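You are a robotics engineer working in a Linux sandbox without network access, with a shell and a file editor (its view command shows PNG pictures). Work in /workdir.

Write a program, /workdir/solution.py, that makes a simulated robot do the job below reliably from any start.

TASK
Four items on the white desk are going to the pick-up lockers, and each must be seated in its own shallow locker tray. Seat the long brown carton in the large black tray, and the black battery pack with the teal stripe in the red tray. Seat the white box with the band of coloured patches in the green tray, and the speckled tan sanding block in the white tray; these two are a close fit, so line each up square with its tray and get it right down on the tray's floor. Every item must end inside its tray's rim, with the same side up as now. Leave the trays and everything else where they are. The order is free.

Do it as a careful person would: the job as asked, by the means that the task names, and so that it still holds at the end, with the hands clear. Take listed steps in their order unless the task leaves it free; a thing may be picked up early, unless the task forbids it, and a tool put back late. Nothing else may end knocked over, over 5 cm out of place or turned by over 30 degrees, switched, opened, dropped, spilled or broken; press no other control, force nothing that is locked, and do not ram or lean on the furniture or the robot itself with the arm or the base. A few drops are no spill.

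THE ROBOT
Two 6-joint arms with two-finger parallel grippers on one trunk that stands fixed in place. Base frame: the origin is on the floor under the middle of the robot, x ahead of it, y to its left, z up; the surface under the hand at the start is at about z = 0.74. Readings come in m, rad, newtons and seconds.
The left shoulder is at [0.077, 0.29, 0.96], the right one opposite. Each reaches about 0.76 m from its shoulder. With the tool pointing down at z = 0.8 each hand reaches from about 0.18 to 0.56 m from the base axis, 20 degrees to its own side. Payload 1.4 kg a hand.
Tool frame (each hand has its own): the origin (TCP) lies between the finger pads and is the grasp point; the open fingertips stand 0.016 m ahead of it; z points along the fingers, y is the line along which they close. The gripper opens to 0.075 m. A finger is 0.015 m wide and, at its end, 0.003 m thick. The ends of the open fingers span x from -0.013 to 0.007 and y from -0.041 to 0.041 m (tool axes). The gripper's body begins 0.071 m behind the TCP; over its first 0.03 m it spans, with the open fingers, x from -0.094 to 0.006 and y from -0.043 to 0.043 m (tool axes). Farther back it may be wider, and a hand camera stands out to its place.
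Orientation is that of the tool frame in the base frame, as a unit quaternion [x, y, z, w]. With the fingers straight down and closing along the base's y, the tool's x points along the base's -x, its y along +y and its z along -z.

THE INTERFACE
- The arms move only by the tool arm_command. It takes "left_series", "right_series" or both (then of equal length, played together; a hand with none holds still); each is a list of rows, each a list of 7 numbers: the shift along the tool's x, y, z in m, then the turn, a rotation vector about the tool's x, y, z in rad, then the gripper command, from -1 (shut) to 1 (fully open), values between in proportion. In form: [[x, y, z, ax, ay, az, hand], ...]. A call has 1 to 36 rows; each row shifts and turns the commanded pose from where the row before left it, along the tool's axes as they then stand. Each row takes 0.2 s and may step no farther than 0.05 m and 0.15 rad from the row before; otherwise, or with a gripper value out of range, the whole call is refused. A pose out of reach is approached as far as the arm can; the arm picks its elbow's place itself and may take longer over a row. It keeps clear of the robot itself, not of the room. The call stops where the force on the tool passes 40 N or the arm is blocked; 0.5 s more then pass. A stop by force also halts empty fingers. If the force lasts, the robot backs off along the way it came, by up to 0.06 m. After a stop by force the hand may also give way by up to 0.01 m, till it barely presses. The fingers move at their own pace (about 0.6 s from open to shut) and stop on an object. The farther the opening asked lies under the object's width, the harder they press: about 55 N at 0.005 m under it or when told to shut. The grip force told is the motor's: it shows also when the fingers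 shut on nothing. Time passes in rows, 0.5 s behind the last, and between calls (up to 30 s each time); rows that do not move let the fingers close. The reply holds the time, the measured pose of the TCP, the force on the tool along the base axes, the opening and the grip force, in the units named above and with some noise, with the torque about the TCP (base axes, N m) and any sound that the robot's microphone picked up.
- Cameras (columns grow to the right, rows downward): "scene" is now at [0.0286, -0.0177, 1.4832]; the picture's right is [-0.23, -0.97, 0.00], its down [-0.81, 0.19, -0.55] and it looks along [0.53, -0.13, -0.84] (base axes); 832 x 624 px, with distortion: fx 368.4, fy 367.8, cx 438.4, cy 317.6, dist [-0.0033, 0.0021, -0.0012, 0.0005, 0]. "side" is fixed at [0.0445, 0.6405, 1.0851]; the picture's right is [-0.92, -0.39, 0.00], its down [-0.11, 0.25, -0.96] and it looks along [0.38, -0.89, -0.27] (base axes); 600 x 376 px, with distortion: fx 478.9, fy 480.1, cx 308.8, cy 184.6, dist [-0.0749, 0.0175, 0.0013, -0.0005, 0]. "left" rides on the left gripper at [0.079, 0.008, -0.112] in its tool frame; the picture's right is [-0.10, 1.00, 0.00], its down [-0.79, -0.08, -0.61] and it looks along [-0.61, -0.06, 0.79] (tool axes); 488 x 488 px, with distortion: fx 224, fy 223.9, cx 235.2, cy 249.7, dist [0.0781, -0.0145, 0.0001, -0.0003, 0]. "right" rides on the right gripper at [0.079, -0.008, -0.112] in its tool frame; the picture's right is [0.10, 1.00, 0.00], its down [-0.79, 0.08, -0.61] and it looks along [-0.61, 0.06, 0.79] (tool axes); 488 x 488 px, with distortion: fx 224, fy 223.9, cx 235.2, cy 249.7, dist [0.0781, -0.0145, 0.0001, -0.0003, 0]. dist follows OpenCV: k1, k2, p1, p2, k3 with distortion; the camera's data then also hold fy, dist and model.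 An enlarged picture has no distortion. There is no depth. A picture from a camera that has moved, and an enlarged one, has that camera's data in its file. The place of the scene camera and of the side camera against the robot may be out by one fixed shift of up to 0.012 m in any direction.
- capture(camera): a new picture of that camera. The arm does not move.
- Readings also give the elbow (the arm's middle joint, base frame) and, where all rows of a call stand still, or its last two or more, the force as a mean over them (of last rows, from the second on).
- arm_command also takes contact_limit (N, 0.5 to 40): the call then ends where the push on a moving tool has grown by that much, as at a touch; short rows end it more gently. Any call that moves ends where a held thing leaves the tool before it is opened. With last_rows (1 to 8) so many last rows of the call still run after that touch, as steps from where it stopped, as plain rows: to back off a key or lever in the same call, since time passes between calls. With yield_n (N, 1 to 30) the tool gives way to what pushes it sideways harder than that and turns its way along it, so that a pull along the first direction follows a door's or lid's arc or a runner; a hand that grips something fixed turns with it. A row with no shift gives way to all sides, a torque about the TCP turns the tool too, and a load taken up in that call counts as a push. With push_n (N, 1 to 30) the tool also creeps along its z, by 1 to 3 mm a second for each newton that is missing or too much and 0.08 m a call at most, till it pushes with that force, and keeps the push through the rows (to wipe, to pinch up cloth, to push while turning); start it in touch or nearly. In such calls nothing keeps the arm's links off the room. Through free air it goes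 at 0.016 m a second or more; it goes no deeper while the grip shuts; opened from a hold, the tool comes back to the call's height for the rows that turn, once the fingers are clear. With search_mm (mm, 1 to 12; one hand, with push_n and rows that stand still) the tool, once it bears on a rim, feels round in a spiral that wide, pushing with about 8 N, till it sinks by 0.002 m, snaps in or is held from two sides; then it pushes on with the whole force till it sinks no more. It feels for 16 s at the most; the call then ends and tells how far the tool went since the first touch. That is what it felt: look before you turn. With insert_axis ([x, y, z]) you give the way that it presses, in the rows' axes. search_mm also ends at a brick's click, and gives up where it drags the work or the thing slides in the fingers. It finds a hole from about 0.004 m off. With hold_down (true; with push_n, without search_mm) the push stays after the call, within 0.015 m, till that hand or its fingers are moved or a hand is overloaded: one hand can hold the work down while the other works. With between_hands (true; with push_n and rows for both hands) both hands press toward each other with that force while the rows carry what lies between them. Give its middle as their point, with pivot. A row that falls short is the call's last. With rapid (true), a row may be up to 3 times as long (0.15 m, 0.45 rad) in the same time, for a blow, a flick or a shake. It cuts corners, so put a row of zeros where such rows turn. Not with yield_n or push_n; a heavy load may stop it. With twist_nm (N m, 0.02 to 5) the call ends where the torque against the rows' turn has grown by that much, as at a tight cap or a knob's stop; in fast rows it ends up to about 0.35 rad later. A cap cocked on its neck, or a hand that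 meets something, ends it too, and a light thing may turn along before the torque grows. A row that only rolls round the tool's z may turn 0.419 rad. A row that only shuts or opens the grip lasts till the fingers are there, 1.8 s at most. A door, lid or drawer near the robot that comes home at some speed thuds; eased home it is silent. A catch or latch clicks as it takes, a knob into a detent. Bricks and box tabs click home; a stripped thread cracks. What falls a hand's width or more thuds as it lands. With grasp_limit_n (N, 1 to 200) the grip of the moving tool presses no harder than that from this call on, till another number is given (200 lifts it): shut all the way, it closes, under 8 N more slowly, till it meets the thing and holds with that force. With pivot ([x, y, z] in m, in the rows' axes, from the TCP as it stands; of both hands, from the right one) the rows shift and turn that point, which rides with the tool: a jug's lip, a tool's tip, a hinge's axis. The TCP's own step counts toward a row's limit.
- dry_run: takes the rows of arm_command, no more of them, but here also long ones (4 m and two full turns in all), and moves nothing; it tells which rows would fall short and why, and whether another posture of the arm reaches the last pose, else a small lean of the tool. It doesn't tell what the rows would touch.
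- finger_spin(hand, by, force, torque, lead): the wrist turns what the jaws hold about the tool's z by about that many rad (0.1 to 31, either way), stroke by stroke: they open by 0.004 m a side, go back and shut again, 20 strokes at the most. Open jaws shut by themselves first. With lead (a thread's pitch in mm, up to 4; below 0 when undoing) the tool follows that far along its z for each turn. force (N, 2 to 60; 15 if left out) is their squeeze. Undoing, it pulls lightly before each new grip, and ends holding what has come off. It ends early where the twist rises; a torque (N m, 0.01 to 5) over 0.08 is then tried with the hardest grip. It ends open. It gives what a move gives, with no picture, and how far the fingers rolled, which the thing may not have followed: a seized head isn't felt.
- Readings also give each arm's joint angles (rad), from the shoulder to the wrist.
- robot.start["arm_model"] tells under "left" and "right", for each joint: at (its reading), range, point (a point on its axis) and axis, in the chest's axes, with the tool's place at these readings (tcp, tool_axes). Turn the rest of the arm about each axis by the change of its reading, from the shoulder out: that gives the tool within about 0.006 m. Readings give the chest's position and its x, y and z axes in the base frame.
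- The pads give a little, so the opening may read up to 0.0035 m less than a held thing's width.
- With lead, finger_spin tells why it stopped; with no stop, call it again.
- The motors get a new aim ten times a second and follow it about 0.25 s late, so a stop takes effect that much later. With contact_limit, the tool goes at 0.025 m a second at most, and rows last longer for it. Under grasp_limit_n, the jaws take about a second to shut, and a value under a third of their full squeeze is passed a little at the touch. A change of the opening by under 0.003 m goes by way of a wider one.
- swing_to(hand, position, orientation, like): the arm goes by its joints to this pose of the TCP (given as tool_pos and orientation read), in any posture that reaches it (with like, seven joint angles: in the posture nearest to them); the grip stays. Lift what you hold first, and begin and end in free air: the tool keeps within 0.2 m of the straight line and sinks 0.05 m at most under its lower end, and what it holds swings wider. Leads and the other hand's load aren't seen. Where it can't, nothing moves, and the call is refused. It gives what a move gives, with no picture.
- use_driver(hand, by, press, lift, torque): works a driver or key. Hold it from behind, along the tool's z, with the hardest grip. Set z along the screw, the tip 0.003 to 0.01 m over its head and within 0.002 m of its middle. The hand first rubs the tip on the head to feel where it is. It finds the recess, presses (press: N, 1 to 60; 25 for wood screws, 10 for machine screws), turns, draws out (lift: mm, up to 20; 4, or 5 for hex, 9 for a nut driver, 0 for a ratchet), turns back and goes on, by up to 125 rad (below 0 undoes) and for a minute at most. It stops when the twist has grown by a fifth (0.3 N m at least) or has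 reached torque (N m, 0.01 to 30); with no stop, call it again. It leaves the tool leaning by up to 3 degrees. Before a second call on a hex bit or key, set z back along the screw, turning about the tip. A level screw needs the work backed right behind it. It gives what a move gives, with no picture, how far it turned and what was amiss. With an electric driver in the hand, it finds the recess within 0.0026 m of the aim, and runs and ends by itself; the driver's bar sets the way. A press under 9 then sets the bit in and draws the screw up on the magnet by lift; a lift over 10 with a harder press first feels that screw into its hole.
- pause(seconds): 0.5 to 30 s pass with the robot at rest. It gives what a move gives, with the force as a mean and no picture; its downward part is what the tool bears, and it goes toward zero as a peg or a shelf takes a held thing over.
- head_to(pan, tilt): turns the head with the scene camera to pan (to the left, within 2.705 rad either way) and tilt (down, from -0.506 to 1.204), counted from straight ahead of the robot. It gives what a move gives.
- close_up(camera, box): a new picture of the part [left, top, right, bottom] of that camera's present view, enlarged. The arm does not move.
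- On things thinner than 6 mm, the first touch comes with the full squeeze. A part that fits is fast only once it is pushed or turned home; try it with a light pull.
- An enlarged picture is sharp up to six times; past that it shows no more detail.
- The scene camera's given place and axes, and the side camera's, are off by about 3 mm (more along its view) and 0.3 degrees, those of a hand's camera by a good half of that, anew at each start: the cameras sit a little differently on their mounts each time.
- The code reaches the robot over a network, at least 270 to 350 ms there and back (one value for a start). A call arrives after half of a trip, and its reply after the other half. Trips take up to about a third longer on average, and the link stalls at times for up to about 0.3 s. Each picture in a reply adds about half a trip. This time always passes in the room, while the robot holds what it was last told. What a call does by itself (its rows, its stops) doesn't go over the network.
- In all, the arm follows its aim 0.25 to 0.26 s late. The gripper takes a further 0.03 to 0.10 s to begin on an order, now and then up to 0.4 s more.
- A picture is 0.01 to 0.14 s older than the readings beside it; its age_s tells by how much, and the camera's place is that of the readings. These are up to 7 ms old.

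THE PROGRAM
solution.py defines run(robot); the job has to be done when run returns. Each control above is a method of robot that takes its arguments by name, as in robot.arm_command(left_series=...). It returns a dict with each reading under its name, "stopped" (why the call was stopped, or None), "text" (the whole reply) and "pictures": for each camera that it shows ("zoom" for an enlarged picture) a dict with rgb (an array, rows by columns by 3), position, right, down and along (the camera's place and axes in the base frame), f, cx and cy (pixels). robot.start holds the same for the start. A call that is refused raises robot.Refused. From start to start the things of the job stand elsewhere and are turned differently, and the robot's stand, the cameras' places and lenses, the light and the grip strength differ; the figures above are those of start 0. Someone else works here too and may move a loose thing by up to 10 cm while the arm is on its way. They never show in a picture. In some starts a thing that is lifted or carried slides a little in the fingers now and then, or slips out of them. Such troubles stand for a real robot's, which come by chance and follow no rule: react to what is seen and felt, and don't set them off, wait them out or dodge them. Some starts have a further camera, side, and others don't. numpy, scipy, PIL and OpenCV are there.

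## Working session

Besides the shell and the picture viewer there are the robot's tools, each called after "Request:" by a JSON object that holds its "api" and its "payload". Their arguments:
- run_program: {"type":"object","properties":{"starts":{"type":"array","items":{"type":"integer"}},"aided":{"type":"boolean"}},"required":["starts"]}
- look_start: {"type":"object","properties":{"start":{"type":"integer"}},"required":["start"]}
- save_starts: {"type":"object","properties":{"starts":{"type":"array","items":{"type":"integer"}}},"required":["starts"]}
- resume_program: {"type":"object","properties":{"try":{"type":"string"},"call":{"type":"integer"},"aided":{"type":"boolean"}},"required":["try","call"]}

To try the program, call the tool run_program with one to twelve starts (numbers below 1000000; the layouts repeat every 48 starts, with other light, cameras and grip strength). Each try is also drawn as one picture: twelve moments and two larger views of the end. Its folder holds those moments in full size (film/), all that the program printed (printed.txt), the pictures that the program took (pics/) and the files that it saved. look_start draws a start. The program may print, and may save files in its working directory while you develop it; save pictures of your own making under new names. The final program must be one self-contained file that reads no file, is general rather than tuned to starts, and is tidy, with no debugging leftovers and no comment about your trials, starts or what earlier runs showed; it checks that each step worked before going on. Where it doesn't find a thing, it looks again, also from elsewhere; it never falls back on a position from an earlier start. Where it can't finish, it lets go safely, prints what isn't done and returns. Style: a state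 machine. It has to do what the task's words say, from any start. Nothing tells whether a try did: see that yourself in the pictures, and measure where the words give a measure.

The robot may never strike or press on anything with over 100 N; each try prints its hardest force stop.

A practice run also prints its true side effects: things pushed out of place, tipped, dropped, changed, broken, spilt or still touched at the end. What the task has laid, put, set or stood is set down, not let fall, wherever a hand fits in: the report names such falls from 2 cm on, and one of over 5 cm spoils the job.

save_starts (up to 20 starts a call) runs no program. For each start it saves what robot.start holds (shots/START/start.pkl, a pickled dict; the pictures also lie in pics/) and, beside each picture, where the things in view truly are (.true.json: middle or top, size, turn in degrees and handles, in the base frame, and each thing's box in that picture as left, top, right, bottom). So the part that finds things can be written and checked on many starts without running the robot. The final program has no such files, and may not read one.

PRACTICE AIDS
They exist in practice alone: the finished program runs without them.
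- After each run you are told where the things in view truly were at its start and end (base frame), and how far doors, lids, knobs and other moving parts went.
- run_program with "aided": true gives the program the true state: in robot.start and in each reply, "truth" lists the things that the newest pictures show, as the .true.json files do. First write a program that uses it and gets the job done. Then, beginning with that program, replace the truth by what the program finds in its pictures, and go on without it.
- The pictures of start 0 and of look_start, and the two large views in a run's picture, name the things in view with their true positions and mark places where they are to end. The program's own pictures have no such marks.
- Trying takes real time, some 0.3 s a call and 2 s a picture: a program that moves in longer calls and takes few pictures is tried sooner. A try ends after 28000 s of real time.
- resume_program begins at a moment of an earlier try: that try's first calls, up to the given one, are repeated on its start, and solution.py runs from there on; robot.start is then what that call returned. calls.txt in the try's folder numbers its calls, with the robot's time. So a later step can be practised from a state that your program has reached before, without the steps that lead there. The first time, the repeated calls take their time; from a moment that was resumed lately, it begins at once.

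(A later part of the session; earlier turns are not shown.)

```bash
cd /workdir && cat src/g_plan.py
```

```text
# ---------------------------------------------------------------- choosing grasps and paths

STRAIGHT_DOWN = pose(axes=np.diag([-1.0, 1.0, -1.0]))
END_FOR_END = turned(yaw=180)
HOVER = 0.075


def grasps_of(name):
    """Poses of the tool in an item's frame, and how poor each is.  The fingers close across the item,
    lean along it, and keep their tips above the rim of the tray that it will stand in."""
    length, _, height = SHAPES[name].size
    tips = finger_outline(0.0, 1)[0]
    poses, costs = [], []
    for lean, along in itertools.product(range(-20, 56, 5), np.linspace(-0.38, 0.38, 9) * length):
        axes = turned(pitch=-lean) @ STRAIGHT_DOWN
        lowest = max(height - 0.019, 0.015 - apply(axes, tips)[:, 2].min())
        lever = along + 0.006 * np.sin(np.radians(lean))
        for z in {lowest, max(lowest, height - 0.011)}:
            poses.append(shifted(axes, (along, 0, z)))
            costs.append((lean / (35 if lean > 0 else 12)) ** 2 + (lever / 0.02) ** 2 + 100 * (z - lowest))
    return np.array(poses), np.array(costs)


def seats_of(name):
    """Poses of an item in its tray's frame from which it comes to lie on the floor, and how poor each is."""
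    poses, costs = [], []
    for roll, pitch, yaw, shift in itertools.product((0, -7, 7, -14, 14), (0, -8, 8), (0, -4, 4, -8, 8), (0, -9, 9)):
        local = shifted(turned(roll, pitch, yaw), (shift / 1000, 0, 0))
        local = shifted(local, UP * (TRAY_FLOOR - corners_of(name, local)[:, 2].min()))
        cost = (roll / 6) ** 2 + (pitch / 5) ** 2 + (yaw / 4) ** 2 + (shift / 8) ** 2
        if cost == 0 or room_in_tray(name, local) > 0.0034:
            poses += [local, local @ END_FOR_END]
            costs += [cost, cost]
    return np.array(poses), np.array(costs)


def skews():
    """Turns by which the open fingers may be out of square with an item; closing them squares it."""
    angles = list(itertools.product((0, -7, 7, -14, 14), repeat=2))
    return (np.array([turned(roll, 0, yaw) for roll, yaw in angles]),
            np.array([(roll / 5.5) ** 2 + (yaw / 8) ** 2 for roll, yaw in angles]))


GRASPS = {name: grasps_of(name) for name in TRAY_OF}
SEATS = {name: seats_of(name) for name in TRAY_OF}
SKEWS = skews()


def clearances(arm, tools, opening, obstacles):
    """For each tool pose, the arm's distance from each obstacle (last axis) and from the desk top."""
    spheres = hand_spheres(opening)
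    elbow, wrist = arm.kinematics.links(arm.solve(tools)[0])
    forearm = np.stack([wrist + (elbow - wrist) * share for share in np.linspace(0, 1, 5)], axis=-2)
    points = np.concatenate([apply_each(tools, spheres[:, :3]), forearm + arm.error[:3]], axis=-2)
    radii = np.r_[spheres[:, 3], np.full(5, 0.04)]
    distances = [(thing.distance(points) - radii).min(axis=-1) for thing in obstacles.values()]
    return np.stack(distances, axis=-1), (points[..., 2] - radii).min(axis=-1) - DESK_Z


def best_options(arm, tools, costs, opening, obstacles, close_by=None, tried=8):
    """tools holds several poses (second axis) for each case (first axis).  Gives for each case the least
    cost, counting reach and clearance, and which pose has it.  close_by names an obstacle that may be near."""
    joints, spare = arm.solve(tools)
    raised = tools.copy()
    raised[..., 2, 3] += HOVER
    play = np.minimum(arm.kinematics.play(joints), arm.kinematics.play(arm.solve(raised)[0]) + 0.05)
    costs = costs + 0.04 / np.maximum(spare, 1e-4) + 0.1 / np.maximum(play, 1e-3)
    costs[(spare < 0.003) | (play < 0.05)] = np.inf
    cases, options = np.broadcast_arrays(np.arange(len(costs))[:, None], np.argsort(costs, axis=1)[:, :tried])
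    costs = costs[cases, options]
    possible = np.isfinite(costs)
    if possible.any():
        apart, above = clearances(arm, tools[cases[possible], options[possible]], opening, obstacles)
        wanted = np.array([0.002 if name == close_by else 0.012 for name in obstacles])
        crowding = np.sum((wanted / np.maximum(apart, 1e-4)) ** 2, axis=1) + (0.005 / np.maximum(above, 1e-4)) ** 2
        costs[possible] += np.where((apart.min(axis=1) > 0.0015) & (above > 0.003), crowding, np.inf)
    best = costs.argmin(axis=1)
    return costs[cases[:, 0], best], options[cases[:, 0], best]


def path_is_free(arm, tools, opening, obstacles, margin):
    tools = np.array(tools)
    joints, spare = arm.solve(tools)
    if spare.min() < 0.001 or arm.kinematics.play(joints).min() < 0 or np.abs(np.diff(joints, axis=0)).max(initial=0) > 0.7:
        return False
    apart, above = clearances(arm, tools, opening, obstacles)
    return apart.min() > margin and above.min() > margin


def release_opening(name):
    return SHAPES[name].size[1] + 0.009


def with_clear_underside(name, frame, height):
    return shifted(frame, UP * max(0.0, DESK_Z + height - corners_of(name, frame)[:, 2].min()))


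@dataclass
class Move:
    """One carry of an item.  hold and pick are tool poses in the item's frame: once it is gripped, and
    before the fingers close.  spot is where it is set down on the desk, or None for its tray."""
    name: str
    arm: Arm
    pick: np.ndarray
    hold: np.ndarray
    spot: np.ndarray
    cost: float


class Planner:
    RELAY_COST = 6.0

    def __init__(self, desk, name):
        self.desk, self.name = desk, name
        self.holds, self.hold_costs = GRASPS[name]

    def picks(self, arm):
        """For each hold, the cost of picking the item up with it and the tool's pose in the item's frame."""
        centres, axes = np.tile(np.eye(4), (2, len(self.holds), 1, 1, 1))
        centres[:, 0, :3, 3], axes[:, 0, :3, :3] = self.holds[:, :3, 3], self.holds[:, :3, :3]
        options = centres @ SKEWS[0] @ axes
        options = np.concatenate([options, END_FOR_END @ options], axis=1)
        costs, chosen = best_options(arm, self.desk.things[self.name] @ options, np.tile(SKEWS[1], 2),
                                     FULL_OPENING, self.desk.obstacles(), self.name)
        return costs + self.hold_costs, options[np.arange(len(options)), chosen]

    def seatings(self, arm, holds, flip=slice(None), tried=8):
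        """For each hold, the cost of seating the item with it and the item's pose in the tray."""
        seats, costs = (part[flip] for part in SEATS[self.name])
        tray = TRAY_OF[self.name]
        items = self.desk.things[tray] @ seats
        costs, chosen = best_options(arm, items @ holds[:, None], costs, release_opening(self.name),
                                     self.desk.obstacles(self.name), tray, tried)
        return costs, items[chosen]

    def free_spots(self):
        xs, ys = (np.arange(0.08, side - 0.06, 0.03) for side in Desk.WORK_AREA)
        spots = np.array([flat_pose(*(self.desk.corner + (x, -y)), yaw)
                          for x, y, yaw in itertools.product(xs, ys, np.radians(np.arange(0, 180, 15)))])
        points = apply_each(spots, underside(self.name) + UP * TRAY_FLOOR)
        free = self.desk.within(points, 0.015).all(axis=1)
        for thing in self.desk.obstacles(self.name).values():
            free &= Obstacle(thing.frame, thing.size).distance(points).min(axis=1) > 0.018
        return spots[free]

    def at_spots(self, arm, spots, costs):
        """For each spot, the least cost of holding the item there, with the hold and the item's pose."""
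        few = np.argsort(costs)[:30]
        items = np.repeat(np.stack([spots, spots @ END_FOR_END], axis=1), len(few), axis=1)
        few = np.tile(few, 2)
        totals, chosen = best_options(arm, items @ self.holds[few], costs[few], FULL_OPENING,
                                      self.desk.obstacles(self.name), tried=4)
        return totals, few[chosen], items[np.arange(len(spots)), chosen]

    def approach(self, arm, tool):
        """A free path from the parked arm to above a tool pose, or None."""
        hover = arm.drawn_in(shifted(tool, UP * HOVER))
        joints = arm.solve(hover)[0]
        path = arm.joint_path(Arm.PARKED, np.r_[joints[0], Arm.PARKED[1:]], joints)
        return path if path_is_free(arm, path, FULL_OPENING, self.desk.obstacles(), 0.012) else None

    def carry(self, arm, hold, start, goal):
        """The lowest free path of the tool that takes the item from above start to above goal, or None."""
        obstacles = self.desk.obstacles(self.name)
        turn = (yaw_of(goal) - yaw_of(start) + np.pi) % (2 * np.pi) - np.pi
        for height, angle in itertools.product(np.arange(0.025, 0.1, 0.01), (turn, turn - np.copysign(2 * np.pi, turn))):
            first, last = (with_clear_underside(self.name, frame, height) for frame in (start, goal))
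            middle = pose((first[:3, 3] + last[:3, 3]) / 2, rot(UP * angle / 2) @ first[:3, :3])
            items = [first] + between(first, middle, 0.018, 0.08) + between(middle, last, 0.018, 0.08)
            tools = np.array([arm.drawn_in(item @ hold) for item in items])
            points = apply_each(tools @ inverse(hold), underside(self.name))
            if (min(thing.distance(points).min() for thing in obstacles.values()) > 0.014
                    and path_is_free(arm, tools, SHAPES[self.name].size[1], obstacles, 0.008)):
                return list(tools)
        return None

    def direct_moves(self, arm, picks, seatings):
        costs = picks[0] + seatings[0]
        return [(Move(self.name, arm, picks[1][k], self.holds[k], None, costs[k]), seatings[1][k])
                for k in np.argsort(costs)[:25]]

    def relay_moves(self, picks, seatings):
        """Moves to a free spot from which either arm can then seat the item."""
        spots = self.free_spots()
        if not len(spots):
            return []
        onward = np.min([self.at_spots(arm, spots, self.hold_costs + costs)[0] for arm, (costs, _) in seatings.items()], axis=0)
        onward += self.RELAY_COST + 8 * np.linalg.norm(spots[:, :3, 3] - self.desk.things[self.name][:3, 3], axis=1)
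        moves = []
        for arm, (pick_costs, tools) in picks.items():
            costs, holds, items = self.at_spots(arm, spots, pick_costs)
            moves += [(Move(self.name, arm, tools[holds[k]], self.holds[holds[k]], items[k], costs[k] + onward[k]), items[k])
                      for k in np.argsort(costs + onward)[:25]]
        return moves

    def best_move(self, pickers, arms, relay=True):
        """The best move with free paths by which one of the pickers brings the item on, or None."""
        picks = {arm: self.picks(arm) for arm in pickers}
        seatings = {arm: self.seatings(arm, self.holds) for arm in arms}
        best = self.first_free([move for arm in pickers for move in self.direct_moves(arm, picks[arm], seatings[arm])])
        if best is None or (relay and best.cost > self.RELAY_COST + 3):
            other = self.first_free(self.relay_moves(picks, seatings))
            if other is not None and (best is None or other.cost < best.cost):
                best = other
        return best

    def first_free(self, moves):
        for move, goal in sorted(moves, key=lambda entry: entry[0].cost):
            tool = self.desk.things[self.name] @ move.pick
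            if (np.isfinite(move.cost) and self.approach(move.arm, tool)
                    and self.carry(move.arm, move.hold, tool @ inverse(move.hold), goal)):
                return move
        return None
```

```bash
cd /workdir && cat src/h_job.py src/z_dev.py
```

```text
# ---------------------------------------------------------------- the job

def squared(hold):
    """The tool's pose in an item's frame once the closing fingers have centred and squared the item."""
    across = hold[:3, 1]
    turn = np.cross(across, (0, np.sign(across[1]), 0))
    return pose(hold[:3, 3] * (1, 0, 1), rot(unit(turn) * np.arcsin(np.linalg.norm(turn))) @ hold[:3, :3])


def tipped(name, frame, degrees):
    """An item's pose with its far end raised about the near lower edge."""
    edge = pose((-SHAPES[name].size[0] / 2, 0, 0))
    return frame @ edge @ turned(pitch=-degrees) @ inverse(edge)


class Job:
    """The state machine.  Each state returns the next one, or None at the end."""
    ORDER = ("white box", "sanding block", "carton", "battery")
    HEAD_VIEWS = ((0.0, 1.02), (0.12, 1.12), (-0.15, 0.95))
    DESK_OUTLINE = ((0.19, -0.38, DESK_Z), (0.19, 0.28, DESK_Z), (0.8, 0.0, DESK_Z + 0.05))
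    MOST_TRIES = 8
    MOST_STATES = 400

    def __init__(self, robot):
        self.robot = robot
        self.arms = [Arm(robot, side) for side in ("left", "right")]
        self.desk = Desk()
        self.seated, self.relayed, self.hard_to_see = set(), set(), set()
        self.tries = Counter()
        self.head = None
        self.move = None
        self.hold = None          # the tool's pose in the frame of the item that it grips
        self.origin = None        # where that item was picked up
        self.goal = None          # where it is to stand, in the frame of self.base or of the map
        self.base = None
        self.halts = 0

    def run(self):
        state = self.survey
        for _ in range(self.MOST_STATES):
            try:
                state = state()
            except (Halted, self.robot.Refused):
                state = self.recover
            if state is None:
                break
        self.finish()

    # ------------------------------------------------------------ seeing

    def head_view(self, angles):
        if angles != self.head:
            self.robot.head_to(pan=angles[0], tilt=angles[1])
            whole = View(self.robot.capture(camera="scene")["pictures"]["scene"])
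            pixels = np.clip(whole.project(self.DESK_OUTLINE), 0, whole.rgb.shape[1::-1])
            self.head, self.head_box = angles, [int(value) for value in (*pixels.min(axis=0), *pixels.max(axis=0))]
        return View(self.robot.close_up(camera="scene", box=self.head_box)["pictures"]["zoom"])

    def unseen(self):
        return [name for name in SHAPES if name not in self.desk.things]

    def look(self, arm, focus=None):
        """Updates the arm's error, the hold and the map from a hand picture.  Returns the names of the things
        that are not where the map has them.  focus is a thing that is sought anew near its place."""
        view, desk, held = arm.picture(), self.desk, {}
        if self.hold is not None:
            held[self.move.name] = self.item_in_hand(view)
            self.hold = inverse(held[self.move.name])
        reading = view.camera @ inverse(arm.mount)
        way = (0.3, 1.0) if arm.last_seen is None else gap(reading, arm.last_seen)
        deviation = spread(min(0.008, 0.0015 + 0.025 * way[0]), min(2.5, 0.4 + 5 * way[0] + way[1]))
        tool, things, fits, quality = desk.locate_hand(view, nudged(reading, arm.error), deviation, held)
        if quality > 0.33:
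            arm.error, arm.last_seen = offset(tool, reading), reading
            desk.things.update(things)
        tool = nudged(reading, arm.error)
        desk.things.update({name: tool @ frame for name, frame in held.items()})
        if focus in fits:
            frame, fit = settle_on_edges(view, tool, focus, desk.things[focus], desk.freedom(focus, 0.005, 3),
                                         without(desk.things, focus))
            if fit.edges > max(0.45, fits[focus].edges + 0.04) and fit.count > 12:
                desk.things[focus], fits[focus] = frame, fit
        return {name for name, fit in fits.items() if fit.count > (8 if name == focus else 25)
                and fit.score < 0.7 * Desk.LEAST_SCORE[name]} - self.hard_to_see

    def item_in_hand(self, view):
        """The gripped item's pose in the tool's axes; it may have slid or turned between the fingers."""
        expected = inverse(self.hold)
        for deviation in (spread((0.003, 0.0015, 0.003), (1.5, 3, 1.5)), spread((0.01, 0.002, 0.01), (2, 10, 2))):
            frame, fit = settle_on_edges(view, pose(), self.move.name, expected, deviation, {})
            if fit.edges > 0.45:
                return frame
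        return expected

    def destination(self):
        return self.goal if self.base is None else self.desk.things[self.base] @ self.goal

    def still_held(self):
        return abs(self.move.arm.opening - SHAPES[self.move.name].size[1]) < 0.007

    # ------------------------------------------------------------ states

    def survey(self):
        """Maps the desk from the head camera, with the arms out of its view."""
        for arm in self.arms:
            arm.park()
        before, sought = dict(self.desk.things), list(SHAPES)
        for angles in self.HEAD_VIEWS:
            view = self.head_view(angles)
            if self.desk.corner is None:
                self.desk.corner = find_desk_corner(view)
            if self.desk.corner is not None:
                self.desk.search(view, sought)
                sought = self.unseen()
            if not sought:
                break
        unmoved = {name for name, frame in self.desk.things.items()
                   if name in before and np.all(gap(frame, before[name]) < (0.012, 0.12))}
        self.seated = {name for name in self.seated if {name, TRAY_OF[name]} <= unmoved}
        self.hard_to_see &= unmoved
        if self.desk.corner is None:
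            return None
        return self.search_by_hand if sought and self.tries["search"] < 3 else self.choose

    def search_by_hand(self):
        """Looks for what the head camera doesn't show, with each hand's camera from above the desk."""
        self.tries["search"] += 1
        for arm, across in zip(self.arms, (0.13, 0.33)):
            place = np.r_[self.desk.corner + (0.2, -across), DESK_Z + 0.14]
            path = Planner(self.desk, self.ORDER[0]).approach(arm, shifted(turned(pitch=-20) @ STRAIGHT_DOWN, place))
            if path and self.unseen():
                arm.follow(path, allow_for_lag=False)
                self.look(arm)
                view = arm.picture()
                view.camera = arm.tool @ arm.mount
                self.desk.search(view, self.unseen())
                arm.park()
        return self.choose

    def choose(self):
        for name in sorted(self.ORDER, key=lambda item: self.tries[item] // 3):
            known = name in self.desk.things and TRAY_OF[name] in self.desk.things
            if known and name not in self.seated and self.tries[name] < self.MOST_TRIES:
                self.move = Planner(self.desk, name).best_move(self.arms, self.arms, name not in self.relayed)
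                if self.move is not None:
                    self.tries[name] += 1
                    self.halts = 0
                    return self.approach
        return None

    def doubt(self, names):
        """Has the head camera check on things; those that it finds unmoved are merely hard to see by hand."""
        self.hard_to_see |= names
        return self.withdraw

    def approach(self):
        """Hovers over the item, finds it with the hand's camera and plans anew for the arm's true pose."""
        name, arm = self.move.name, self.move.arm
        planner = Planner(self.desk, name)
        arm.follow(planner.approach(arm, self.desk.things[name] @ self.move.pick), allow_for_lag=False)
        missing = self.look(arm, name)
        if missing:
            return self.doubt(missing)
        if self.desk.is_seated(name):
            self.seated.add(name)
            return self.withdraw
        move = planner.best_move([arm], self.arms, name not in self.relayed)
        if move is None:
            return self.withdraw
        self.move = move
        hover = arm.drawn_in(shifted(self.desk.things[name] @ move.pick, UP * HOVER))
        path = arm.joint_path(arm.solve(arm.tool)[0], arm.solve(hover)[0])
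        if not path_is_free(arm, path, FULL_OPENING, self.desk.obstacles(), 0.01):
            arm.park()
            path = planner.approach(arm, self.desk.things[name] @ move.pick)
        arm.follow(path)
        return self.descend

    def descend(self):
        """Goes down round the item, with a look just over its top and one between the fingers."""
        name, arm, pick = self.move.name, self.move.arm, self.move.pick
        tips = apply(pick, hand_spheres(FULL_OPENING)[:, :3])[:, 2].min()
        for height in (SHAPES[name].size[2] - tips + 0.014, 0.0):
            arm.move_to(arm.drawn_in(shifted(self.desk.things[name] @ pick, UP * height)), 0.007)
            arm.steer(arm.drawn_in(shifted(self.desk.things[name] @ pick, UP * height)), 0.003, 2)
            missing = self.look(arm, name)
            if missing:
                return self.doubt(missing)
            arm.steer(arm.drawn_in(shifted(self.desk.things[name] @ pick, UP * height)), 0.002, 3)
        return self.grasp

    def grasp(self):
        name, arm = self.move.name, self.move.arm
        item = self.desk.things[name]
        if (item[:3, 0] @ arm.tool[:3, 0]) > 0:
            item = item @ END_FOR_END
        hold = squared(inverse(item) @ arm.tool)
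        arm.set_opening(0.0)
        arm.settle()
        if not self.still_held():
            return self.withdraw
        self.hold, self.origin = hold, item
        return self.lift

    def lift(self):
        self.move.arm.rise(0.022)
        self.look(self.move.arm)
        self.base, self.goal = (TRAY_OF[self.move.name], None) if self.move.spot is None else (None, self.move.spot)
        return self.carry if self.still_held() else self.recover

    def carry(self):
        """Takes the item low over the desk to above where it is to stand."""
        name, arm = self.move.name, self.move.arm
        planner = Planner(self.desk, name)
        for goal in self.goals(planner):
            path = planner.carry(arm, self.hold, arm.tool @ inverse(self.hold), goal)
            if path:
                self.goal = goal if self.base is None else inverse(self.desk.things[self.base]) @ goal
                arm.move_to(path[0], 0.01)
                arm.steer(path[0], 0.005, 2)
                arm.follow(path[1:])
                return self.align
        return self.put_back

    def goals(self, planner):
        """Where the item may be set down with the present hold, the best first."""
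        if self.base is None:
            return [self.goal]
        options = [planner.seatings(self.move.arm, self.hold[None], slice(flip, None, 2), 60) for flip in (0, 1)]
        return [items[0] for costs, items in sorted(options, key=lambda option: option[0][0]) if np.isfinite(costs[0])]

    def align(self):
        """Lines the item up just over the rim, by pictures that show both."""
        name, arm = self.move.name, self.move.arm
        height = 0.012 + (0.0 if self.base is None else SHAPES[self.base].size[2])
        for attempt in range(4):
            missing = self.look(arm, self.base)
            if not self.still_held():
                return self.recover
            if self.base in missing:
                self.hard_to_see.add(self.base)
                return self.put_back
            if self.base is not None:
                same_way = [goal for goal in self.goals(Planner(self.desk, name))
                            if goal[:3, 0] @ self.destination()[:3, 0] > 0]
                if not same_way:
                    return self.put_back
                self.goal = inverse(self.desk.things[self.base]) @ same_way[0]
            tool = arm.drawn_in(with_clear_underside(name, self.destination(), height) @ self.hold)
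            if attempt > 0 and np.all(gap(tool, arm.tool) < (0.003, 0.025)):
                break
            arm.move_to(tool, 0.007)
            arm.steer(tool, 0.0015)
        close_fit = self.base is not None and SHAPES[self.base].size[0] - SHAPES[name].size[0] < 0.014
        return self.tuck_in if close_fit else self.lower

    def tuck_in(self):
        """For an item nearly as long as its tray: its near end goes in first and is brought up to the
        near wall, so that all the play is left for the far end."""
        name, arm = self.move.name, self.move.arm
        play = (SHAPES[self.base].size[0] - SHAPES[name].size[0]) / 2 - TRAY_WALL

        def slanted(from_wall, height):
            return tipped(name, self.destination() @ pose((from_wall - play, 0, height)), 7) @ self.hold

        arm.move_to(slanted(0.007, 0.02), 0.005)
        arm.move_to(slanted(0.007, 0.004), 0.004)
        arm.steer(slanted(0.007, 0.004), 0.002, 2)
        for _ in range(3):
            self.look(arm)
            if np.all(np.abs(inverse(slanted(0.001, 0.004) @ inverse(self.hold)) @ self.desk.things[name])[:3, 3]
                      < (0.0012, 0.003, 0.003)):
                break
            arm.move_to(slanted(0.001, 0.004), 0.003)
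            arm.steer(slanted(0.001, 0.004), 0.001, 3)
        self.goal = self.goal @ pose((0.001 - play, 0, 0))
        return self.lower

    def lower(self):
        """Sets the item down, and lets go only once a picture shows that it is down."""
        name, arm = self.move.name, self.move.arm
        arm.move_to(shifted(self.destination(), -UP * 0.001) @ self.hold, 0.004)
        for attempt in range(3):
            self.look(arm)
            if not self.still_held():
                return self.recover
            excess = (corners_of(name, self.desk.things[name]) - corners_of(name, self.destination()))[:4, 2]
            if excess.min() < 0.0015 and excess.max() < 0.006:
                return self.release
            if attempt < 2:
                arm.move_to(shifted(arm.tool, -UP * np.clip(excess.mean() + 0.001, 0.002, 0.005)), 0.003)
        self.halts += 1
        if self.halts > 2 or self.base is None:
            return self.release
        arm.rise(0.025)
        return self.align

    def release(self):
        name, arm = self.move.name, self.move.arm
        arm.set_opening(release_opening(name))
        self.hold = None
        if self.base is None and self.goal is self.move.spot:
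            self.relayed.add(name)
        frame = self.desk.things[name]
        self.desk.things[name] = flat_pose(*frame[:2, 3], yaw_of(frame), DESK_Z + TRAY_FLOOR * (self.base is not None))
        arm.settle()
        arm.rise(HOVER)
        return self.inspect

    def inspect(self):
        name, arm = self.move.name, self.move.arm
        arm.set_opening(FULL_OPENING)
        if name not in self.look(arm, name) and self.desk.is_seated(name):
            self.seated.add(name)
        return self.survey

    def put_back(self):
        """Returns the item to where it stood, so that the desk can be surveyed anew."""
        name, arm = self.move.name, self.move.arm
        self.base, self.goal = None, self.origin
        path = Planner(self.desk, name).carry(arm, self.hold, arm.tool @ inverse(self.hold), self.origin)
        if path is None:
            return self.set_down_here
        arm.move_to(path[0], 0.01)
        arm.follow(path[1:])
        return self.align

    def set_down_here(self):
        """The last resort: lowers the item until something bears it, and lets go."""
        name, arm = self.move.name, self.move.arm
        drop = corners_of(name, arm.tool @ inverse(self.hold))[:, 2].min() - DESK_Z
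        try:
            arm.move_to(shifted(arm.tool, -UP * drop), 0.004, contact_limit=12)
        except Halted:
            pass
        arm.set_opening(release_opening(name))
        self.hold = None
        return self.withdraw

    def withdraw(self):
        arm = self.move.arm
        arm.set_opening(FULL_OPENING)
        arm.rise(max(0.01, DESK_Z + 0.03 + HOVER - arm.tool[2, 3]))
        return self.survey

    def recover(self):
        """After a move that ended early, or a lost item."""
        self.halts += 1
        if self.move is None:
            return self.survey if self.halts < 6 else None
        self.move.arm.settle()
        if self.hold is not None and self.still_held():
            return self.put_back if self.halts < 3 else self.set_down_here
        self.hold = None
        return self.withdraw if self.halts < 8 else None

    def finish(self):
        try:
            if self.hold is not None:
                self.set_down_here()
                self.withdraw()
            for arm in self.arms:
                arm.park()
        except (Halted, self.robot.Refused) as reason:
            print(f"The arms could not be parked: {reason}")
        for name in self.ORDER:
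            if name not in self.seated:
                print(f"Not done: the {name} is not seated in the {TRAY_OF[name]}.")
        if len(self.seated) == len(self.ORDER):
            print("All four items are seated.")


def run(robot):
    Job(robot).run()


# ---- development hooks (not part of the final program)
import pickle, time, traceback
np.set_printoptions(precision=1, suppress=True, linewidth=200)
NAMES={'small carton':'carton','battery pack':'battery','box of colour swatches':'white box','sanding block':'sanding block','scrap tray':'black tray','reject tray':'red tray','pass tray':'green tray','bearing tray':'white tray'}
_OUT=open('out.txt','w'); _LOG=[]; _S={'t':0,'calls':0,'truth':None,'pic':None}
def _P(*a): print(*a,file=_OUT); _OUT.flush()
def _fmt(e): return f'{e[:3]*1000}mm {np.degrees(e[3:])}d'
class _Spy:
    def __init__(s,r): s._r=r; s.start=r.start; s.Refused=r.Refused
    def __getattr__(s,n):
        f=getattr(s._r,n)
        def g(**k):
            try: r=f(**k)
            except s._r.Refused as e: _P('   REFUSED',n,e); raise
            _S['calls']+=1; _S['t']=r.get('t',_S['t'])
            if r.get('stopped'): _P('   STOPPED',_S['calls'],r['stopped'],r['text'][:300])
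            for key in r:
                if 'reach' in key or 'short' in key or 'sound' in key or 'heard' in key: _P('   KEY',_S['calls'],key,r[key])
            if n=='close_up': _S['pic']=r['pictures']['zoom']; _S['truth']=r.get('truth')
            return r
        return g
def _state(name):
    f=getattr(Job,name)
    def g(self):
        _P(f'[{_S["calls"]} t={_S["t"]:.0f}] {name}',self.move.name if self.move and name not in('survey','choose') else '')
        t0=time.process_time(); r=f(self); m=self.move
        if name in('choose','approach') and m is not None and r is not None and r.__name__ in('approach','descend'):
            z=m.hold[:3,2]; sk=np.degrees(min(gap(m.pick,m.hold)[1],gap(END_FOR_END@m.pick,m.hold)[1]))
            _P(f'   plan {m.name} {m.arm.side} lean {np.degrees(np.arctan2(z[0],-z[2])):.0f} along {m.hold[0,3]*1000:.0f} z {m.hold[2,3]*1000:.0f} skew {sk:.0f} spare {m.arm.solve(self.desk.things[m.name]@m.pick)[1]*1000:.0f} cost {m.cost:.1f}','' if m.spot is None else f'relay {m.spot[:2,3]*1000}')
        if name=='grasp': _P('   width',m.arm.opening,m.arm.reply[m.arm.side+'_grip_force'])
        if name=='survey': _P('   seated',sorted(self.seated),'unseen',self.unseen(),'hard',self.hard_to_see)
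        return r
    g.__name__=name; setattr(Job,name,g)
for _n in 'survey search_by_hand choose approach descend grasp lift carry align tuck_in lower release inspect put_back set_down_here withdraw recover'.split(): _state(_n)
_locate=Desk.locate_hand
def _locate_spy(self,view,expected,deviation,held):
    r=_locate(self,view,expected,deviation,held); _S['fits']=r[2]; _S['q']=r[3]; return r
Desk.locate_hand=_locate_spy
_look=Job.look
def _look_spy(self,arm,focus=None):
    before=dict(things=dict(self.desk.things),error=arm.error.copy(),hold=self.hold,last_seen=arm.last_seen,hard=set(self.hard_to_see))
    r=_look(self,arm,focus); n=self.move.name if self.move else None
    _LOG.append(dict(kind='look',call=_S['calls'],side=arm.side,pic=_S['pic'],truth=_S['truth'],before=before,things=dict(self.desk.things),error=arm.error.copy(),hold=self.hold,name=n,focus=focus,mount=arm.mount,opening=arm.opening,corner=self.desk.corner,reading=arm.reading))
    s=f'   look#{len(_LOG)-1} q={_S["q"]:.2f} err {_fmt(arm.error)} '+' '.join(f'{k[:2]}{k[-2:]}:{f.score:.2f}/{f.count:.0f}' for k,f in _S['fits'].items() if f.count>8)
    if r: s+=f' MISSING {r}'
    _P(s)
    s=f'      lag {offset(arm.command,arm.reading)[:3]*1000} F {arm.reply[arm.side+"_wrist_force"]} w {arm.opening}'
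    if self.hold is not None: s+=f' hold {self.hold[:3,3]*1000} d {_fmt(offset(self.hold,before["hold"]))}'
    if n in self.desk.things and TRAY_OF[n] in self.desk.things:
        loc=inverse(self.desk.things[TRAY_OF[n]])@self.desk.things[n]
        if np.linalg.norm(loc[:2,3])<0.04:
            s+=f' | in tray {loc[:3,3]*1000} yaw {np.degrees(fold(yaw_of(loc))):.1f} h {(corners_of(n,loc)[:4,2]-TRAY_FLOOR)*1000}'
            T={NAMES.get(t['name']):t for t in _S['truth'] or [] if 'centre' in t}
            if n in T and TRAY_OF[n] in T:
                tr=self.desk.things[TRAY_OF[n]]; c=np.array(T[n]['centre'])-T[TRAY_OF[n]]['centre']; c[2]=T[n]['centre'][2]-DESK_Z
                mine=apply(loc,UP*SHAPES[n].size[2]/2); s+=f' true-mine {(tr[:3,:3].T@c-mine)*1000}'
    _P(s); return r
Job.look=_look_spy
_search=Desk.search
def _search_spy(self,view,names):
    before=dict(self.things); _search(self,view,names)
    _LOG.append(dict(kind='search',call=_S['calls'],pic=_S['pic'],truth=_S['truth'],before=before,things=dict(self.things),corner=self.corner,names=list(names),camera=view.camera,mount=view.mount))
    _P(f'   search#{len(_LOG)-1}',' '.join(f'{k[:2]}{k[-2:]}:{match(view,view.camera,k,f,self.things).score:.2f}'+(f'(MOVED {gap(f,before[k])[0]*1000:.0f})' if k in before and gap(f,before[k])[0]>0.008 else '') for k,f in self.things.items()))
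Desk.search=_search_spy
def run(robot):
    try: Job(_Spy(robot)).run()
    except Exception: _P(traceback.format_exc()); print(traceback.format_exc()[-900:])
    finally:
        _P('END calls',_S['calls'],'t',_S['t'],'cpu',time.process_time()); pickle.dump(_LOG,open('log.pkl','wb'))
```

```bash
cd /workdir && cat dev.py p1.py && ls runs shots | head -60 && nproc
```

```text
import glob, pickle, time, json, os
for f in sorted(glob.glob('/workdir/src/[a-y]_*.py')): exec(compile(open(f).read(),f,'exec'))
np.set_printoptions(precision=4,suppress=True,linewidth=200)
NAMES={'small carton':'carton','battery pack':'battery','box of colour swatches':'white box','sanding block':'sanding block','scrap tray':'black tray','reject tray':'red tray','pass tray':'green tray','bearing tray':'white tray'}
def truth_poses(tr,T=None):
    T={} if T is None else T
    for t in tr or []:
        if t['name'] in NAMES and 'centre' in t:
            n=NAMES[t['name']]; T[n]=flat_pose(*t['centre'][:2],np.radians(t['yaw']+(90 if n=='battery' else 0)),t['centre'][2]-SHAPES[n].size[2]/2 if t['foot_top_z'][0]>0.7415 else 0.74)
    return T
def draw(view,camera,things,scale=1,col=(0,255,255),img=None):
    im=cv2.resize(view.rgb[:,:,::-1].astype('uint8'),None,fx=scale,fy=scale,interpolation=cv2.INTER_CUBIC) if img is None else img
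    if img is None and view.hidden.any():
        cs,_=cv2.findContours(cv2.resize(view.hidden,None,fx=scale,fy=scale,interpolation=0),cv2.RETR_LIST,cv2.CHAIN_APPROX_SIMPLE); cv2.drawContours(im,cs,-1,(255,100,0),1)
    for n,f in things.items():
        P=Pieces(view,camera,{n:f},things)
        for p,t in zip(P.pixels,P.tangent):
            a,b=[tuple(np.rint(((p+s*t*0.4+0.5)*scale-0.5)*16).astype(int).tolist()) for s in(-1,1)]
            cv2.line(im,a,b,col,1,cv2.LINE_AA,4)
    return im
def tile(ims,cols):
    h=max(i.shape[0] for i in ims); w=max(i.shape[1] for i in ims)
    ims=[np.pad(i,((0,h-i.shape[0]),(0,w-i.shape[1]),(0,0))) for i in ims]
    while len(ims)%cols: ims.append(ims[0]*0)
    return np.vstack([np.hstack(ims[i:i+cols]) for i in range(0,len(ims),cols)])
def perr(a,b):
    return np.r_[(a[:3,3]-b[:3,3])*1000,np.degrees(fold(yaw_of(a)-yaw_of(b)))].round(1)
def shot_truth(s):
    T={}
    for f in glob.glob(f'/workdir/shots/{s}/pics/*.true.json'):
        tr=json.load(open(f))['things']; truth_poses(tr,T)
        for t in tr:
            if 'top' in t and t['name'] in NAMES and NAMES[t['name']] not in T: T[NAMES[t['name']]]=flat_pose(*t['top'][:2],np.radians(t['yaw']))
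    return T
def load(run): return pickle.load(open(glob.glob(f'/workdir/runs/{run}*/log.pkl')[0],'rb'))
def entry_view(e):
    if e['kind']=='search':
        v=View(e['pic'],e['mount']); v.camera=e['camera']; return v,v.camera
    v=View(e['pic'],e['mount']); hide_gripper(v,e['opening'])
    return v,nudged(v.camera@inverse(v.mount),e['error'])@v.mount
def show(L,idx,cols=3,scale=1,gamma=0.75,out='v/a.png',overlay=True):
    ims=[]
    for i in idx:
        v,c=entry_view(L[i]); v.rgb=255*(v.rgb/255)**gamma; im=draw(v,c,L[i]['things'] if overlay else {},scale=scale); cv2.putText(im,str(i),(5,20),0,0.7,(0,0,255),2); ims.append(im)
    cv2.imwrite(out,tile(ims,cols))
from dev import *
import sys
class R: pass
for s in range(20):
    r=R(); r.start=pickle.load(open(f'shots/{s}/start.pkl','rb')); arms=[Arm(r,h) for h in('left','right')]
    T=shot_truth(s); d=Desk(); d.things=dict(T)
    nominal={0:(0,0),1:(.05,.05),2:(.05,.05),3:(.05,.1),4:(.05,0),5:(.1,0),6:(0,0),7:(.05,0),8:(.05,0),9:(.05,.05),10:(.05,0),11:(.1,.05),12:(.05,.05),13:(0,.05),14:(.05,.05),15:(0,0),16:(.05,.05),17:(.05,0),18:(0,0),19:(.05,0)}[s]
    d.corner=np.array([.242,.151])+nominal
    o=f'{s:2d} '; t0=time.time()
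    for n in('white box','sanding block','carton','battery'):
        o+=n[-5:]+':'
        for leg in range(3):
            P=Planner(d,n); m=P.best_move(arms,arms,relay=leg==0)
            if m is None: o+=' NONE'; break
            z=m.hold[:3,2]; sk=np.degrees(min(gap(m.pick,m.hold)[1],gap(END_FOR_END@m.pick,m.hold)[1]))
            o+=f' {m.arm.side[0]}{np.degrees(np.arctan2(z[0],-z[2])):.0f}/{m.hold[0,3]*1000:.0f}/s{sk:.0f}/r{m.arm.solve(d.things[n]@m.pick)[1]*1000:.0f} c{m.cost:.0f}'
            if m.spot is None: d.things[n]=P.seatings(m.arm,m.hold[None])[1][0]; d.things[n]=flat_pose(*d.things[n][:2,3],yaw_of(d.things[n]),.744); break
            d.things[n]=m.spot; o+=' >'
        o+=' | '
    print(o,f'{time.time()-t0:.0f}s',flush=True)
runs:
002_start0
003_start0
004_start0
004_start10
004_start13
004_start3
004_start5
004_start7
005_start3
006_start0
007_start6

shots:
0
1
10
11
12
13
14
15
16
17
18
19
2
3
4
5
6
7
8
9
2
```

```bash
cd /workdir && head -c 9000 runs/006_start0/out.txt | cut -c1-230
```

```text
[0 t=0] survey 
   search#0 gray:0.62 reay:0.64 blay:0.46 caon:0.77 bary:0.78 sack:0.62 whay:0.67 whox:0.74
   seated [] unseen [] hard set()
[5 t=12] choose 
   plan white box right lean 20 along -9 z 34 skew 0 spare 82 cost 3.2 
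[5 t=12] approach white box
   look#1 q=0.64 err [-8.2 -0.8  0.8]mm [ 1.2 -0.8 -0.6]d gray:0.74/23 reay:0.60/59 caon:0.65/43 bary:0.74/53 sack:0.53/54 whay:0.64/21 whox:0.70/62
      lag [ 2.2  0.7 -2.5] F [-3.0, -2.0, 0.4] w 0.075
   plan white box right lean 20 along -9 z 34 skew 0 spare 71 cost 3.2 
[10 t=28] descend white box
   look#2 q=0.49 err [-8.  -1.  -0.1]mm [ 1.5 -0.9 -0.5]d gray:0.73/23 reay:0.50/33 caon:0.65/38 bary:0.69/34 sack:0.54/43 whay:0.64/11 whox:0.17/62 MISSING {'white box'}
      lag [-1.3 -2.5 -5. ] F [0.8, -0.7, 1.1] w 0.075
[17 t=37] withdraw white box
[19 t=40] survey 
   search#3 gray:0.61 reay:0.63 blay:0.44 caon:0.78 bary:0.75 sack:0.63 whay:0.67 whox:0.81(MOVED 100)
   seated [] unseen [] hard set()
[21 t=47] choose 
   plan white box right lean 35 along -9 z 34 skew 0 spare 65 cost 3.8 
[21 t=47] approach white box
   look#4 q=0.67 err [-7.  -0.7  1.6]mm [ 1.3 -0.6 -0.2]d reay:0.58/30 bary:0.73/80 sack:0.54/24 whox:0.74/62
      lag [ 3.9 -1.  -2.1] F [-5.2, -2.4, 0.1] w 0.075
   plan white box right lean 35 along -9 z 34 skew 0 spare 68 cost 3.8 
[25 t=63] descend white box
   look#5 q=0.66 err [-6.6 -1.   1. ]mm [ 1.3 -0.6 -0.3]d reay:0.45/18 caon:0.63/10 bary:0.75/49 sack:0.62/19 whox:0.72/62
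      lag [-1.  -3.3 -6.9] F [0.9, 0.3, 1.9] w 0.075
   look#6 q=0.68 err [-6.9 -1.2  0.6]mm [ 1.2 -0.4 -0.5]d caon:0.66/10 sack:0.68/18 whox:0.80/46
      lag [-0.1 -1.3 -5.8] F [-1.3, -0.4, 1.8] w 0.075
[37 t=80] grasp white box
   width 0.058 55.2
[39 t=83] lift white box
   look#7 q=0.58 err [-6.8 -1.6  0.4]mm [ 1.1 -0.3 -0.5]d reay:0.46/11 caon:0.65/11 bary:0.77/11 sack:0.67/18
      lag [ 4.6  1.9 13.9] F [0.6, 0.1, -3.5] w 0.058 hold [-10.1   0.4  34. ] d [-1.2  0.4  0.8]mm [ 0.3  0.4 -0.1]d
[42 t=86] carry white box
   KEY 49 right hand out of reach, approached as far as the arm can row 14 (row 14: the arm would meet the robot's body; short by 0.003 m and 0.0 rad)
[49 t=98] recover white box
[50 t=99] put_back white box
[52 t=104] align white box
   look#8 q=0.64 err [-6.9 -1.2  0.9]mm [ 1.3 -0.5 -0.1]d reay:0.58/11 bary:0.77/26 sack:0.66/20
      lag [ 2.2 -1.7 -9.5] F [-5.6, -2.7, -1.3] w 0.058 hold [-10.1   0.2  37.9] d [ 0.  -0.2  3.8]mm [-0.  -0.6  0.3]d
   look#9 q=0.59 err [-6.3 -0.9  0.7]mm [ 1.1 -0.3 -0.2]d bary:0.73/17 sack:0.65/18
      lag [ 4.7 -1.6 -9. ] F [-5.1, -2.9, 0.2] w 0.058 hold [-10.1   0.5  38. ] d [-0.1  0.4  0.1]mm [-0.2  0.   0.4]d
[60 t=113] lower white box
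   look#10 q=0.62 err [-6.7 -0.8  0.6]mm [ 1.3 -0.5 -0.4]d bary:0.70/15 sack:0.72/18
      lag [  0.5  -3.2 -12.9] F [0.5, -0.4, 0.0] w 0.058 hold [-10.    0.3  37.9] d [ 0.1 -0.2 -0.1]mm [ 0.4 -0.  -0.4]d
   look#11 q=0.61 err [-6.9 -1.   0.6]mm [ 1.3 -0.6 -0.4]d bary:0.69/15 sack:0.69/18
      lag [  1.   -2.9 -13.6] F [1.3, 1.2, 1.1] w 0.058 hold [-10.    0.4  37.9] d [ 0.   0.1 -0. ]mm [-0.1 -0.   0.1]d
[66 t=120] release white box
[69 t=126] inspect white box
   look#12 q=0.69 err [-6.7 -1.1  0.8]mm [ 1.3 -0.5 -0.3]d reay:0.62/18 bary:0.73/79 sack:0.53/20 whox:0.76/62
      lag [ 1.5 -1.5 -1.3] F [2.2, 1.4, -1.9] w 0.075
[72 t=128] survey 
   search#13 gray:0.62 reay:0.64 blay:0.45 caon:0.78 bary:0.75 sack:0.64 whay:0.66 whox:0.78
   seated [] unseen [] hard set()
[74 t=136] choose 
   plan white box right lean 35 along -9 z 34 skew 0 spare 66 cost 3.8 
[74 t=136] approach white box
   look#14 q=0.64 err [-7.1 -0.3  1.8]mm [ 1.3 -0.6 -0.3]d reay:0.60/27 bary:0.72/84 sack:0.33/24 whox:0.71/62
      lag [  3.8  -0.1 -13.3] F [-5.9, -2.0, -0.8] w 0.075
   plan white box right lean 35 along -9 z 34 skew 0 spare 66 cost 3.8 
[78 t=150] descend white box
   look#15 q=0.69 err [-6.6 -1.1  0.7]mm [ 1.4 -0.7 -0.3]d reay:0.54/14 bary:0.76/45 sack:0.65/18 whox:0.74/62
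      lag [ -2.4  -1.9 -15. ] F [-0.5, 1.1, 1.5] w 0.075
   look#16 q=0.71 err [-6.6 -2.4  0.8]mm [ 1.3 -0.4 -0.4]d bary:0.69/11 sack:0.70/17 whox:0.81/45
      lag [ -5.7  -3.1 -17.4] F [-1.6, 0.1, 1.0] w 0.075
[98 t=176] grasp white box
   width 0.058 55.0
[100 t=179] lift white box
   look#17 q=0.55 err [-6.7 -2.1 -0. ]mm [ 1.1 -0.5 -0.4]d reay:0.38/8 caon:0.65/10 bary:0.63/9 sack:0.69/18
      lag [1.2 1.2 2.5] F [1.6, 0.3, -3.8] w 0.058 hold [-10.7   0.3  31.7] d [-1.6  0.3 -0.7]mm [ 0.3  0.3 -0.1]d
[103 t=182] carry white box
   KEY 109 right hand out of reach, approached as far as the arm can row 14 (row 14: the arm would meet the robot's body; short by 0.003 m and 0.0 rad)
[109 t=193] recover white box
[110 t=195] put_back white box
[112 t=199] align white box
   look#18 q=0.62 err [-7.1 -1.2  1. ]mm [ 1.4 -0.5 -0.1]d reay:0.49/9 bary:0.74/26 sack:0.66/20
      lag [ 2.2 -0.6 -9.9] F [-5.1, -2.7, -0.5] w 0.058 hold [-10.6   0.3  40.7] d [0.2 0.  9. ]mm [ 0.1 -2.1  0.5]d
   look#19 q=0.63 err [-6.5 -2.2  0.5]mm [ 1.4 -0.5 -0.3]d bary:0.72/23 sack:0.70/18
      lag [ 1.8 -2.2 -7.6] F [-4.0, -2.1, -0.7] w 0.058 hold [-10.4   0.6  40.7] d [ 0.2  0.3 -0.1]mm [-0.  -0.   0.2]d
[126 t=216] lower white box
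   look#20 q=0.63 err [-6.3 -2.7  0.8]mm [ 1.3 -0.7 -0.5]d bary:0.72/17 sack:0.71/18
      lag [  0.   -1.8 -12.7] F [-0.6, -0.2, 0.4] w 0.058 hold [-10.4   0.4  40.6] d [-0.  -0.1 -0. ]mm [ 0.4 -0.  -0.3]d
   look#21 q=0.60 err [-6.4 -2.7  0.6]mm [ 1.3 -0.7 -0.4]d bary:0.68/15 sack:0.72/17
      lag [  0.1  -2.  -13.2] F [-2.0, -1.0, -0.3] w 0.058 hold [-10.4   0.4  40.6] d [ 0.  0. -0.]mm [-0.  0.  0.]d
[132 t=222] release white box
[135 t=228] inspect white box
   look#22 q=0.68 err [-6.  -2.4  0.8]mm [ 1.3 -0.5 -0.4]d reay:0.55/21 bary:0.74/80 sack:0.55/19 whox:0.76/62
      lag [ 0.4 -0.2 -1.5] F [1.1, -0.1, -2.1] w 0.075
[138 t=231] survey 
   search#23 gray:0.62 reay:0.64 blay:0.44 caon:0.78 bary:0.75 sack:0.64 whay:0.67 whox:0.77
   seated [] unseen [] hard set()
[140 t=238] choose 
   plan sanding block left lean 20 along 0 z 32 skew 0 spare 92 cost 2.5 
[140 t=238] approach sanding block
   look#24 q=0.68 err [-6.3 11.4 -3.4]mm [ 1.6  4.2 -0.1]d reay:0.69/29 caon:0.73/9 bary:0.76/86 sack:0.60/55 whox:0.67/44
      lag [ 2.  -1.2 -2.7] F [-4.5, 2.8, -0.2] w 0.075
   plan sanding block left lean 20 along 0 z 32 skew 0 spare 101 cost 2.4 
[144 t=252] descend sanding block
   look#25 q=0.67 err [-6.5 13.1 -5. ]mm [ 1.8  4.1 -0.3]d reay:0.43/11 bary:0.79/61 sack:0.66/55 whox:0.62/28
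      lag [-0.3  0.1 -4.6] F [-2.7, 1.6, 1.4] w 0.075
   look#26 q=0.65 err [-6.5 13.4 -5.1]mm [ 1.8  4.1 -0.2]d bary:0.83/13 sack:0.56/48 whox:0.68/16
      lag [-1.9  0.8 -5.4] F [-1.5, 0.9, 1.3] w 0.075
[164 t=277] grasp sanding block
   width 0.061 55.1
[166 t=280] lift sanding block
   look#27 q=0.62 err [-7.2 13.3 -5.6]mm [ 1.9  4.4 -0.4]d reay:0.57/10 bary:0.78/14 whox:0.73/13
      lag [ 6.  -3.5 13.1] F [0.9, 0.0, -2.7] w 0.061 hold [-0.9  1.5 31.1] d [-0.   1.5 -0.1]mm [ 0.3 -0.2  0.4]d
[169 t=283] carry sanding block
[173 t=291] align sanding block
   look#28 q=0.67 err [-4.7 15.3 -7.8]mm [ 2.8  3.3 -0.2]d gray:0.58/70 caon:0.83/23 bary:0.83/10 whay:0.76/41
      lag [ 2.3 -2.3  4.3] F [2.8, -1.8, -1.5] w 0.061 hold [-0.2  1.7 30.2] d [ 0.7  0.2 -1. ]mm [-0.3 -0.8  0. ]d | in tray [ 3.7  0.6 37.8] yaw -0.0 h [33.3 33.9 33.7 34.3] true-mine [-0.6  0.6  1.2]
[175 t=292] put_back sanding block
[177 t=297] align sanding block
   look#29 q=0.65 err [-7.7 10.1 -5.6]mm [ 1.9  4.2 -0.1]d reay:0.64/43 bary:0.70/24 whox:0.72/33
      lag [ 2.   0.4 -2.2] F [-4.9, 2.4, -1.7] w 0.061 hold [ 0.   1.7 35.1] d [0.3 0.  4.9]mm [-0.3  2.3 -0.7]d
   look#30 q=0.66 err [-6.8  9.9 -5.8]mm [ 1.6  4.2 -0.1]d reay:0.57/19 bary:0.77/34 whox:0.73/21
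      lag [ 1.8  0.6 -1.7] F [-4.2, 1.8, 0.4] w 0.061 hold [-0.1  1.8 35.4] d [-0.1  0.1  0.3]mm [0.9 0.1 0.7]d
   look#31 q=0.68 err [-6.1 11.4 -5.5]mm [1.5 4.3 0.1]d reay:0.56/16 bary:0.81/33 whox:0.72/21
      lag [ 1.5 -0.2 -0.9] F [-5.1, 1.3, 0.6] w 0.061 hold [-0.   1.7 35.3] d [ 0.1 -0.1 -0.1]mm [-0.3 -0.  -0.2]d
[187 t=308] lower sanding block
   look#32 q=0.65 err [-6.3 12.5 -5.7]mm [1.6 4.4 0.2]d reay:0.47/12 bary:0.80/22 whox:0.73/21
      lag [-1.5 -0.6 -5. ] F [0.8, 0.7, 1.2] w 0.061 hold [-0.1  1.7 35.3] d [-0.1 -0.   0. ]mm [0.2 0.  0. ]d
   look#33 q=0.67 err [-6.6 12.9 -5.2]mm [1.6 4.4 0.1]d reay:0.54/10 bary:0.81/20 whox:0.74/21
      lag [-2.  -0.1 -6.4] F [0.9, 0.2, 2.2] w 0.061 hold [-0.1  1.6 35.3] d [-0. -0. -0.]mm [-0.1 -0.  -0.1]d
[193 t=315] release sanding block
[196 t=321] inspect sanding block
   look#34 q=0.68 err [-6.4 11.6 -4.5]mm [1.9 4.6 0. ]d reay:0.66/27 bary:0.77/86 sack:0.59/55 whox:0.70/43
      lag [ 2.5 -1.7  9.1] F [0.0, 0.4, -1.9] w 0.075
[199 t=324] survey 
   search#35 gray:0.62 reay:0.63 blay:0.44 caon:0.78 bary:0.78 sack:0.63 whay:0.67 whox:0.77
   seated [] unseen [] hard set()
[201 t=331] choose 
   plan sanding block left lean 15 along 0 z 32 skew 0 spare 79 cost 2.4
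```

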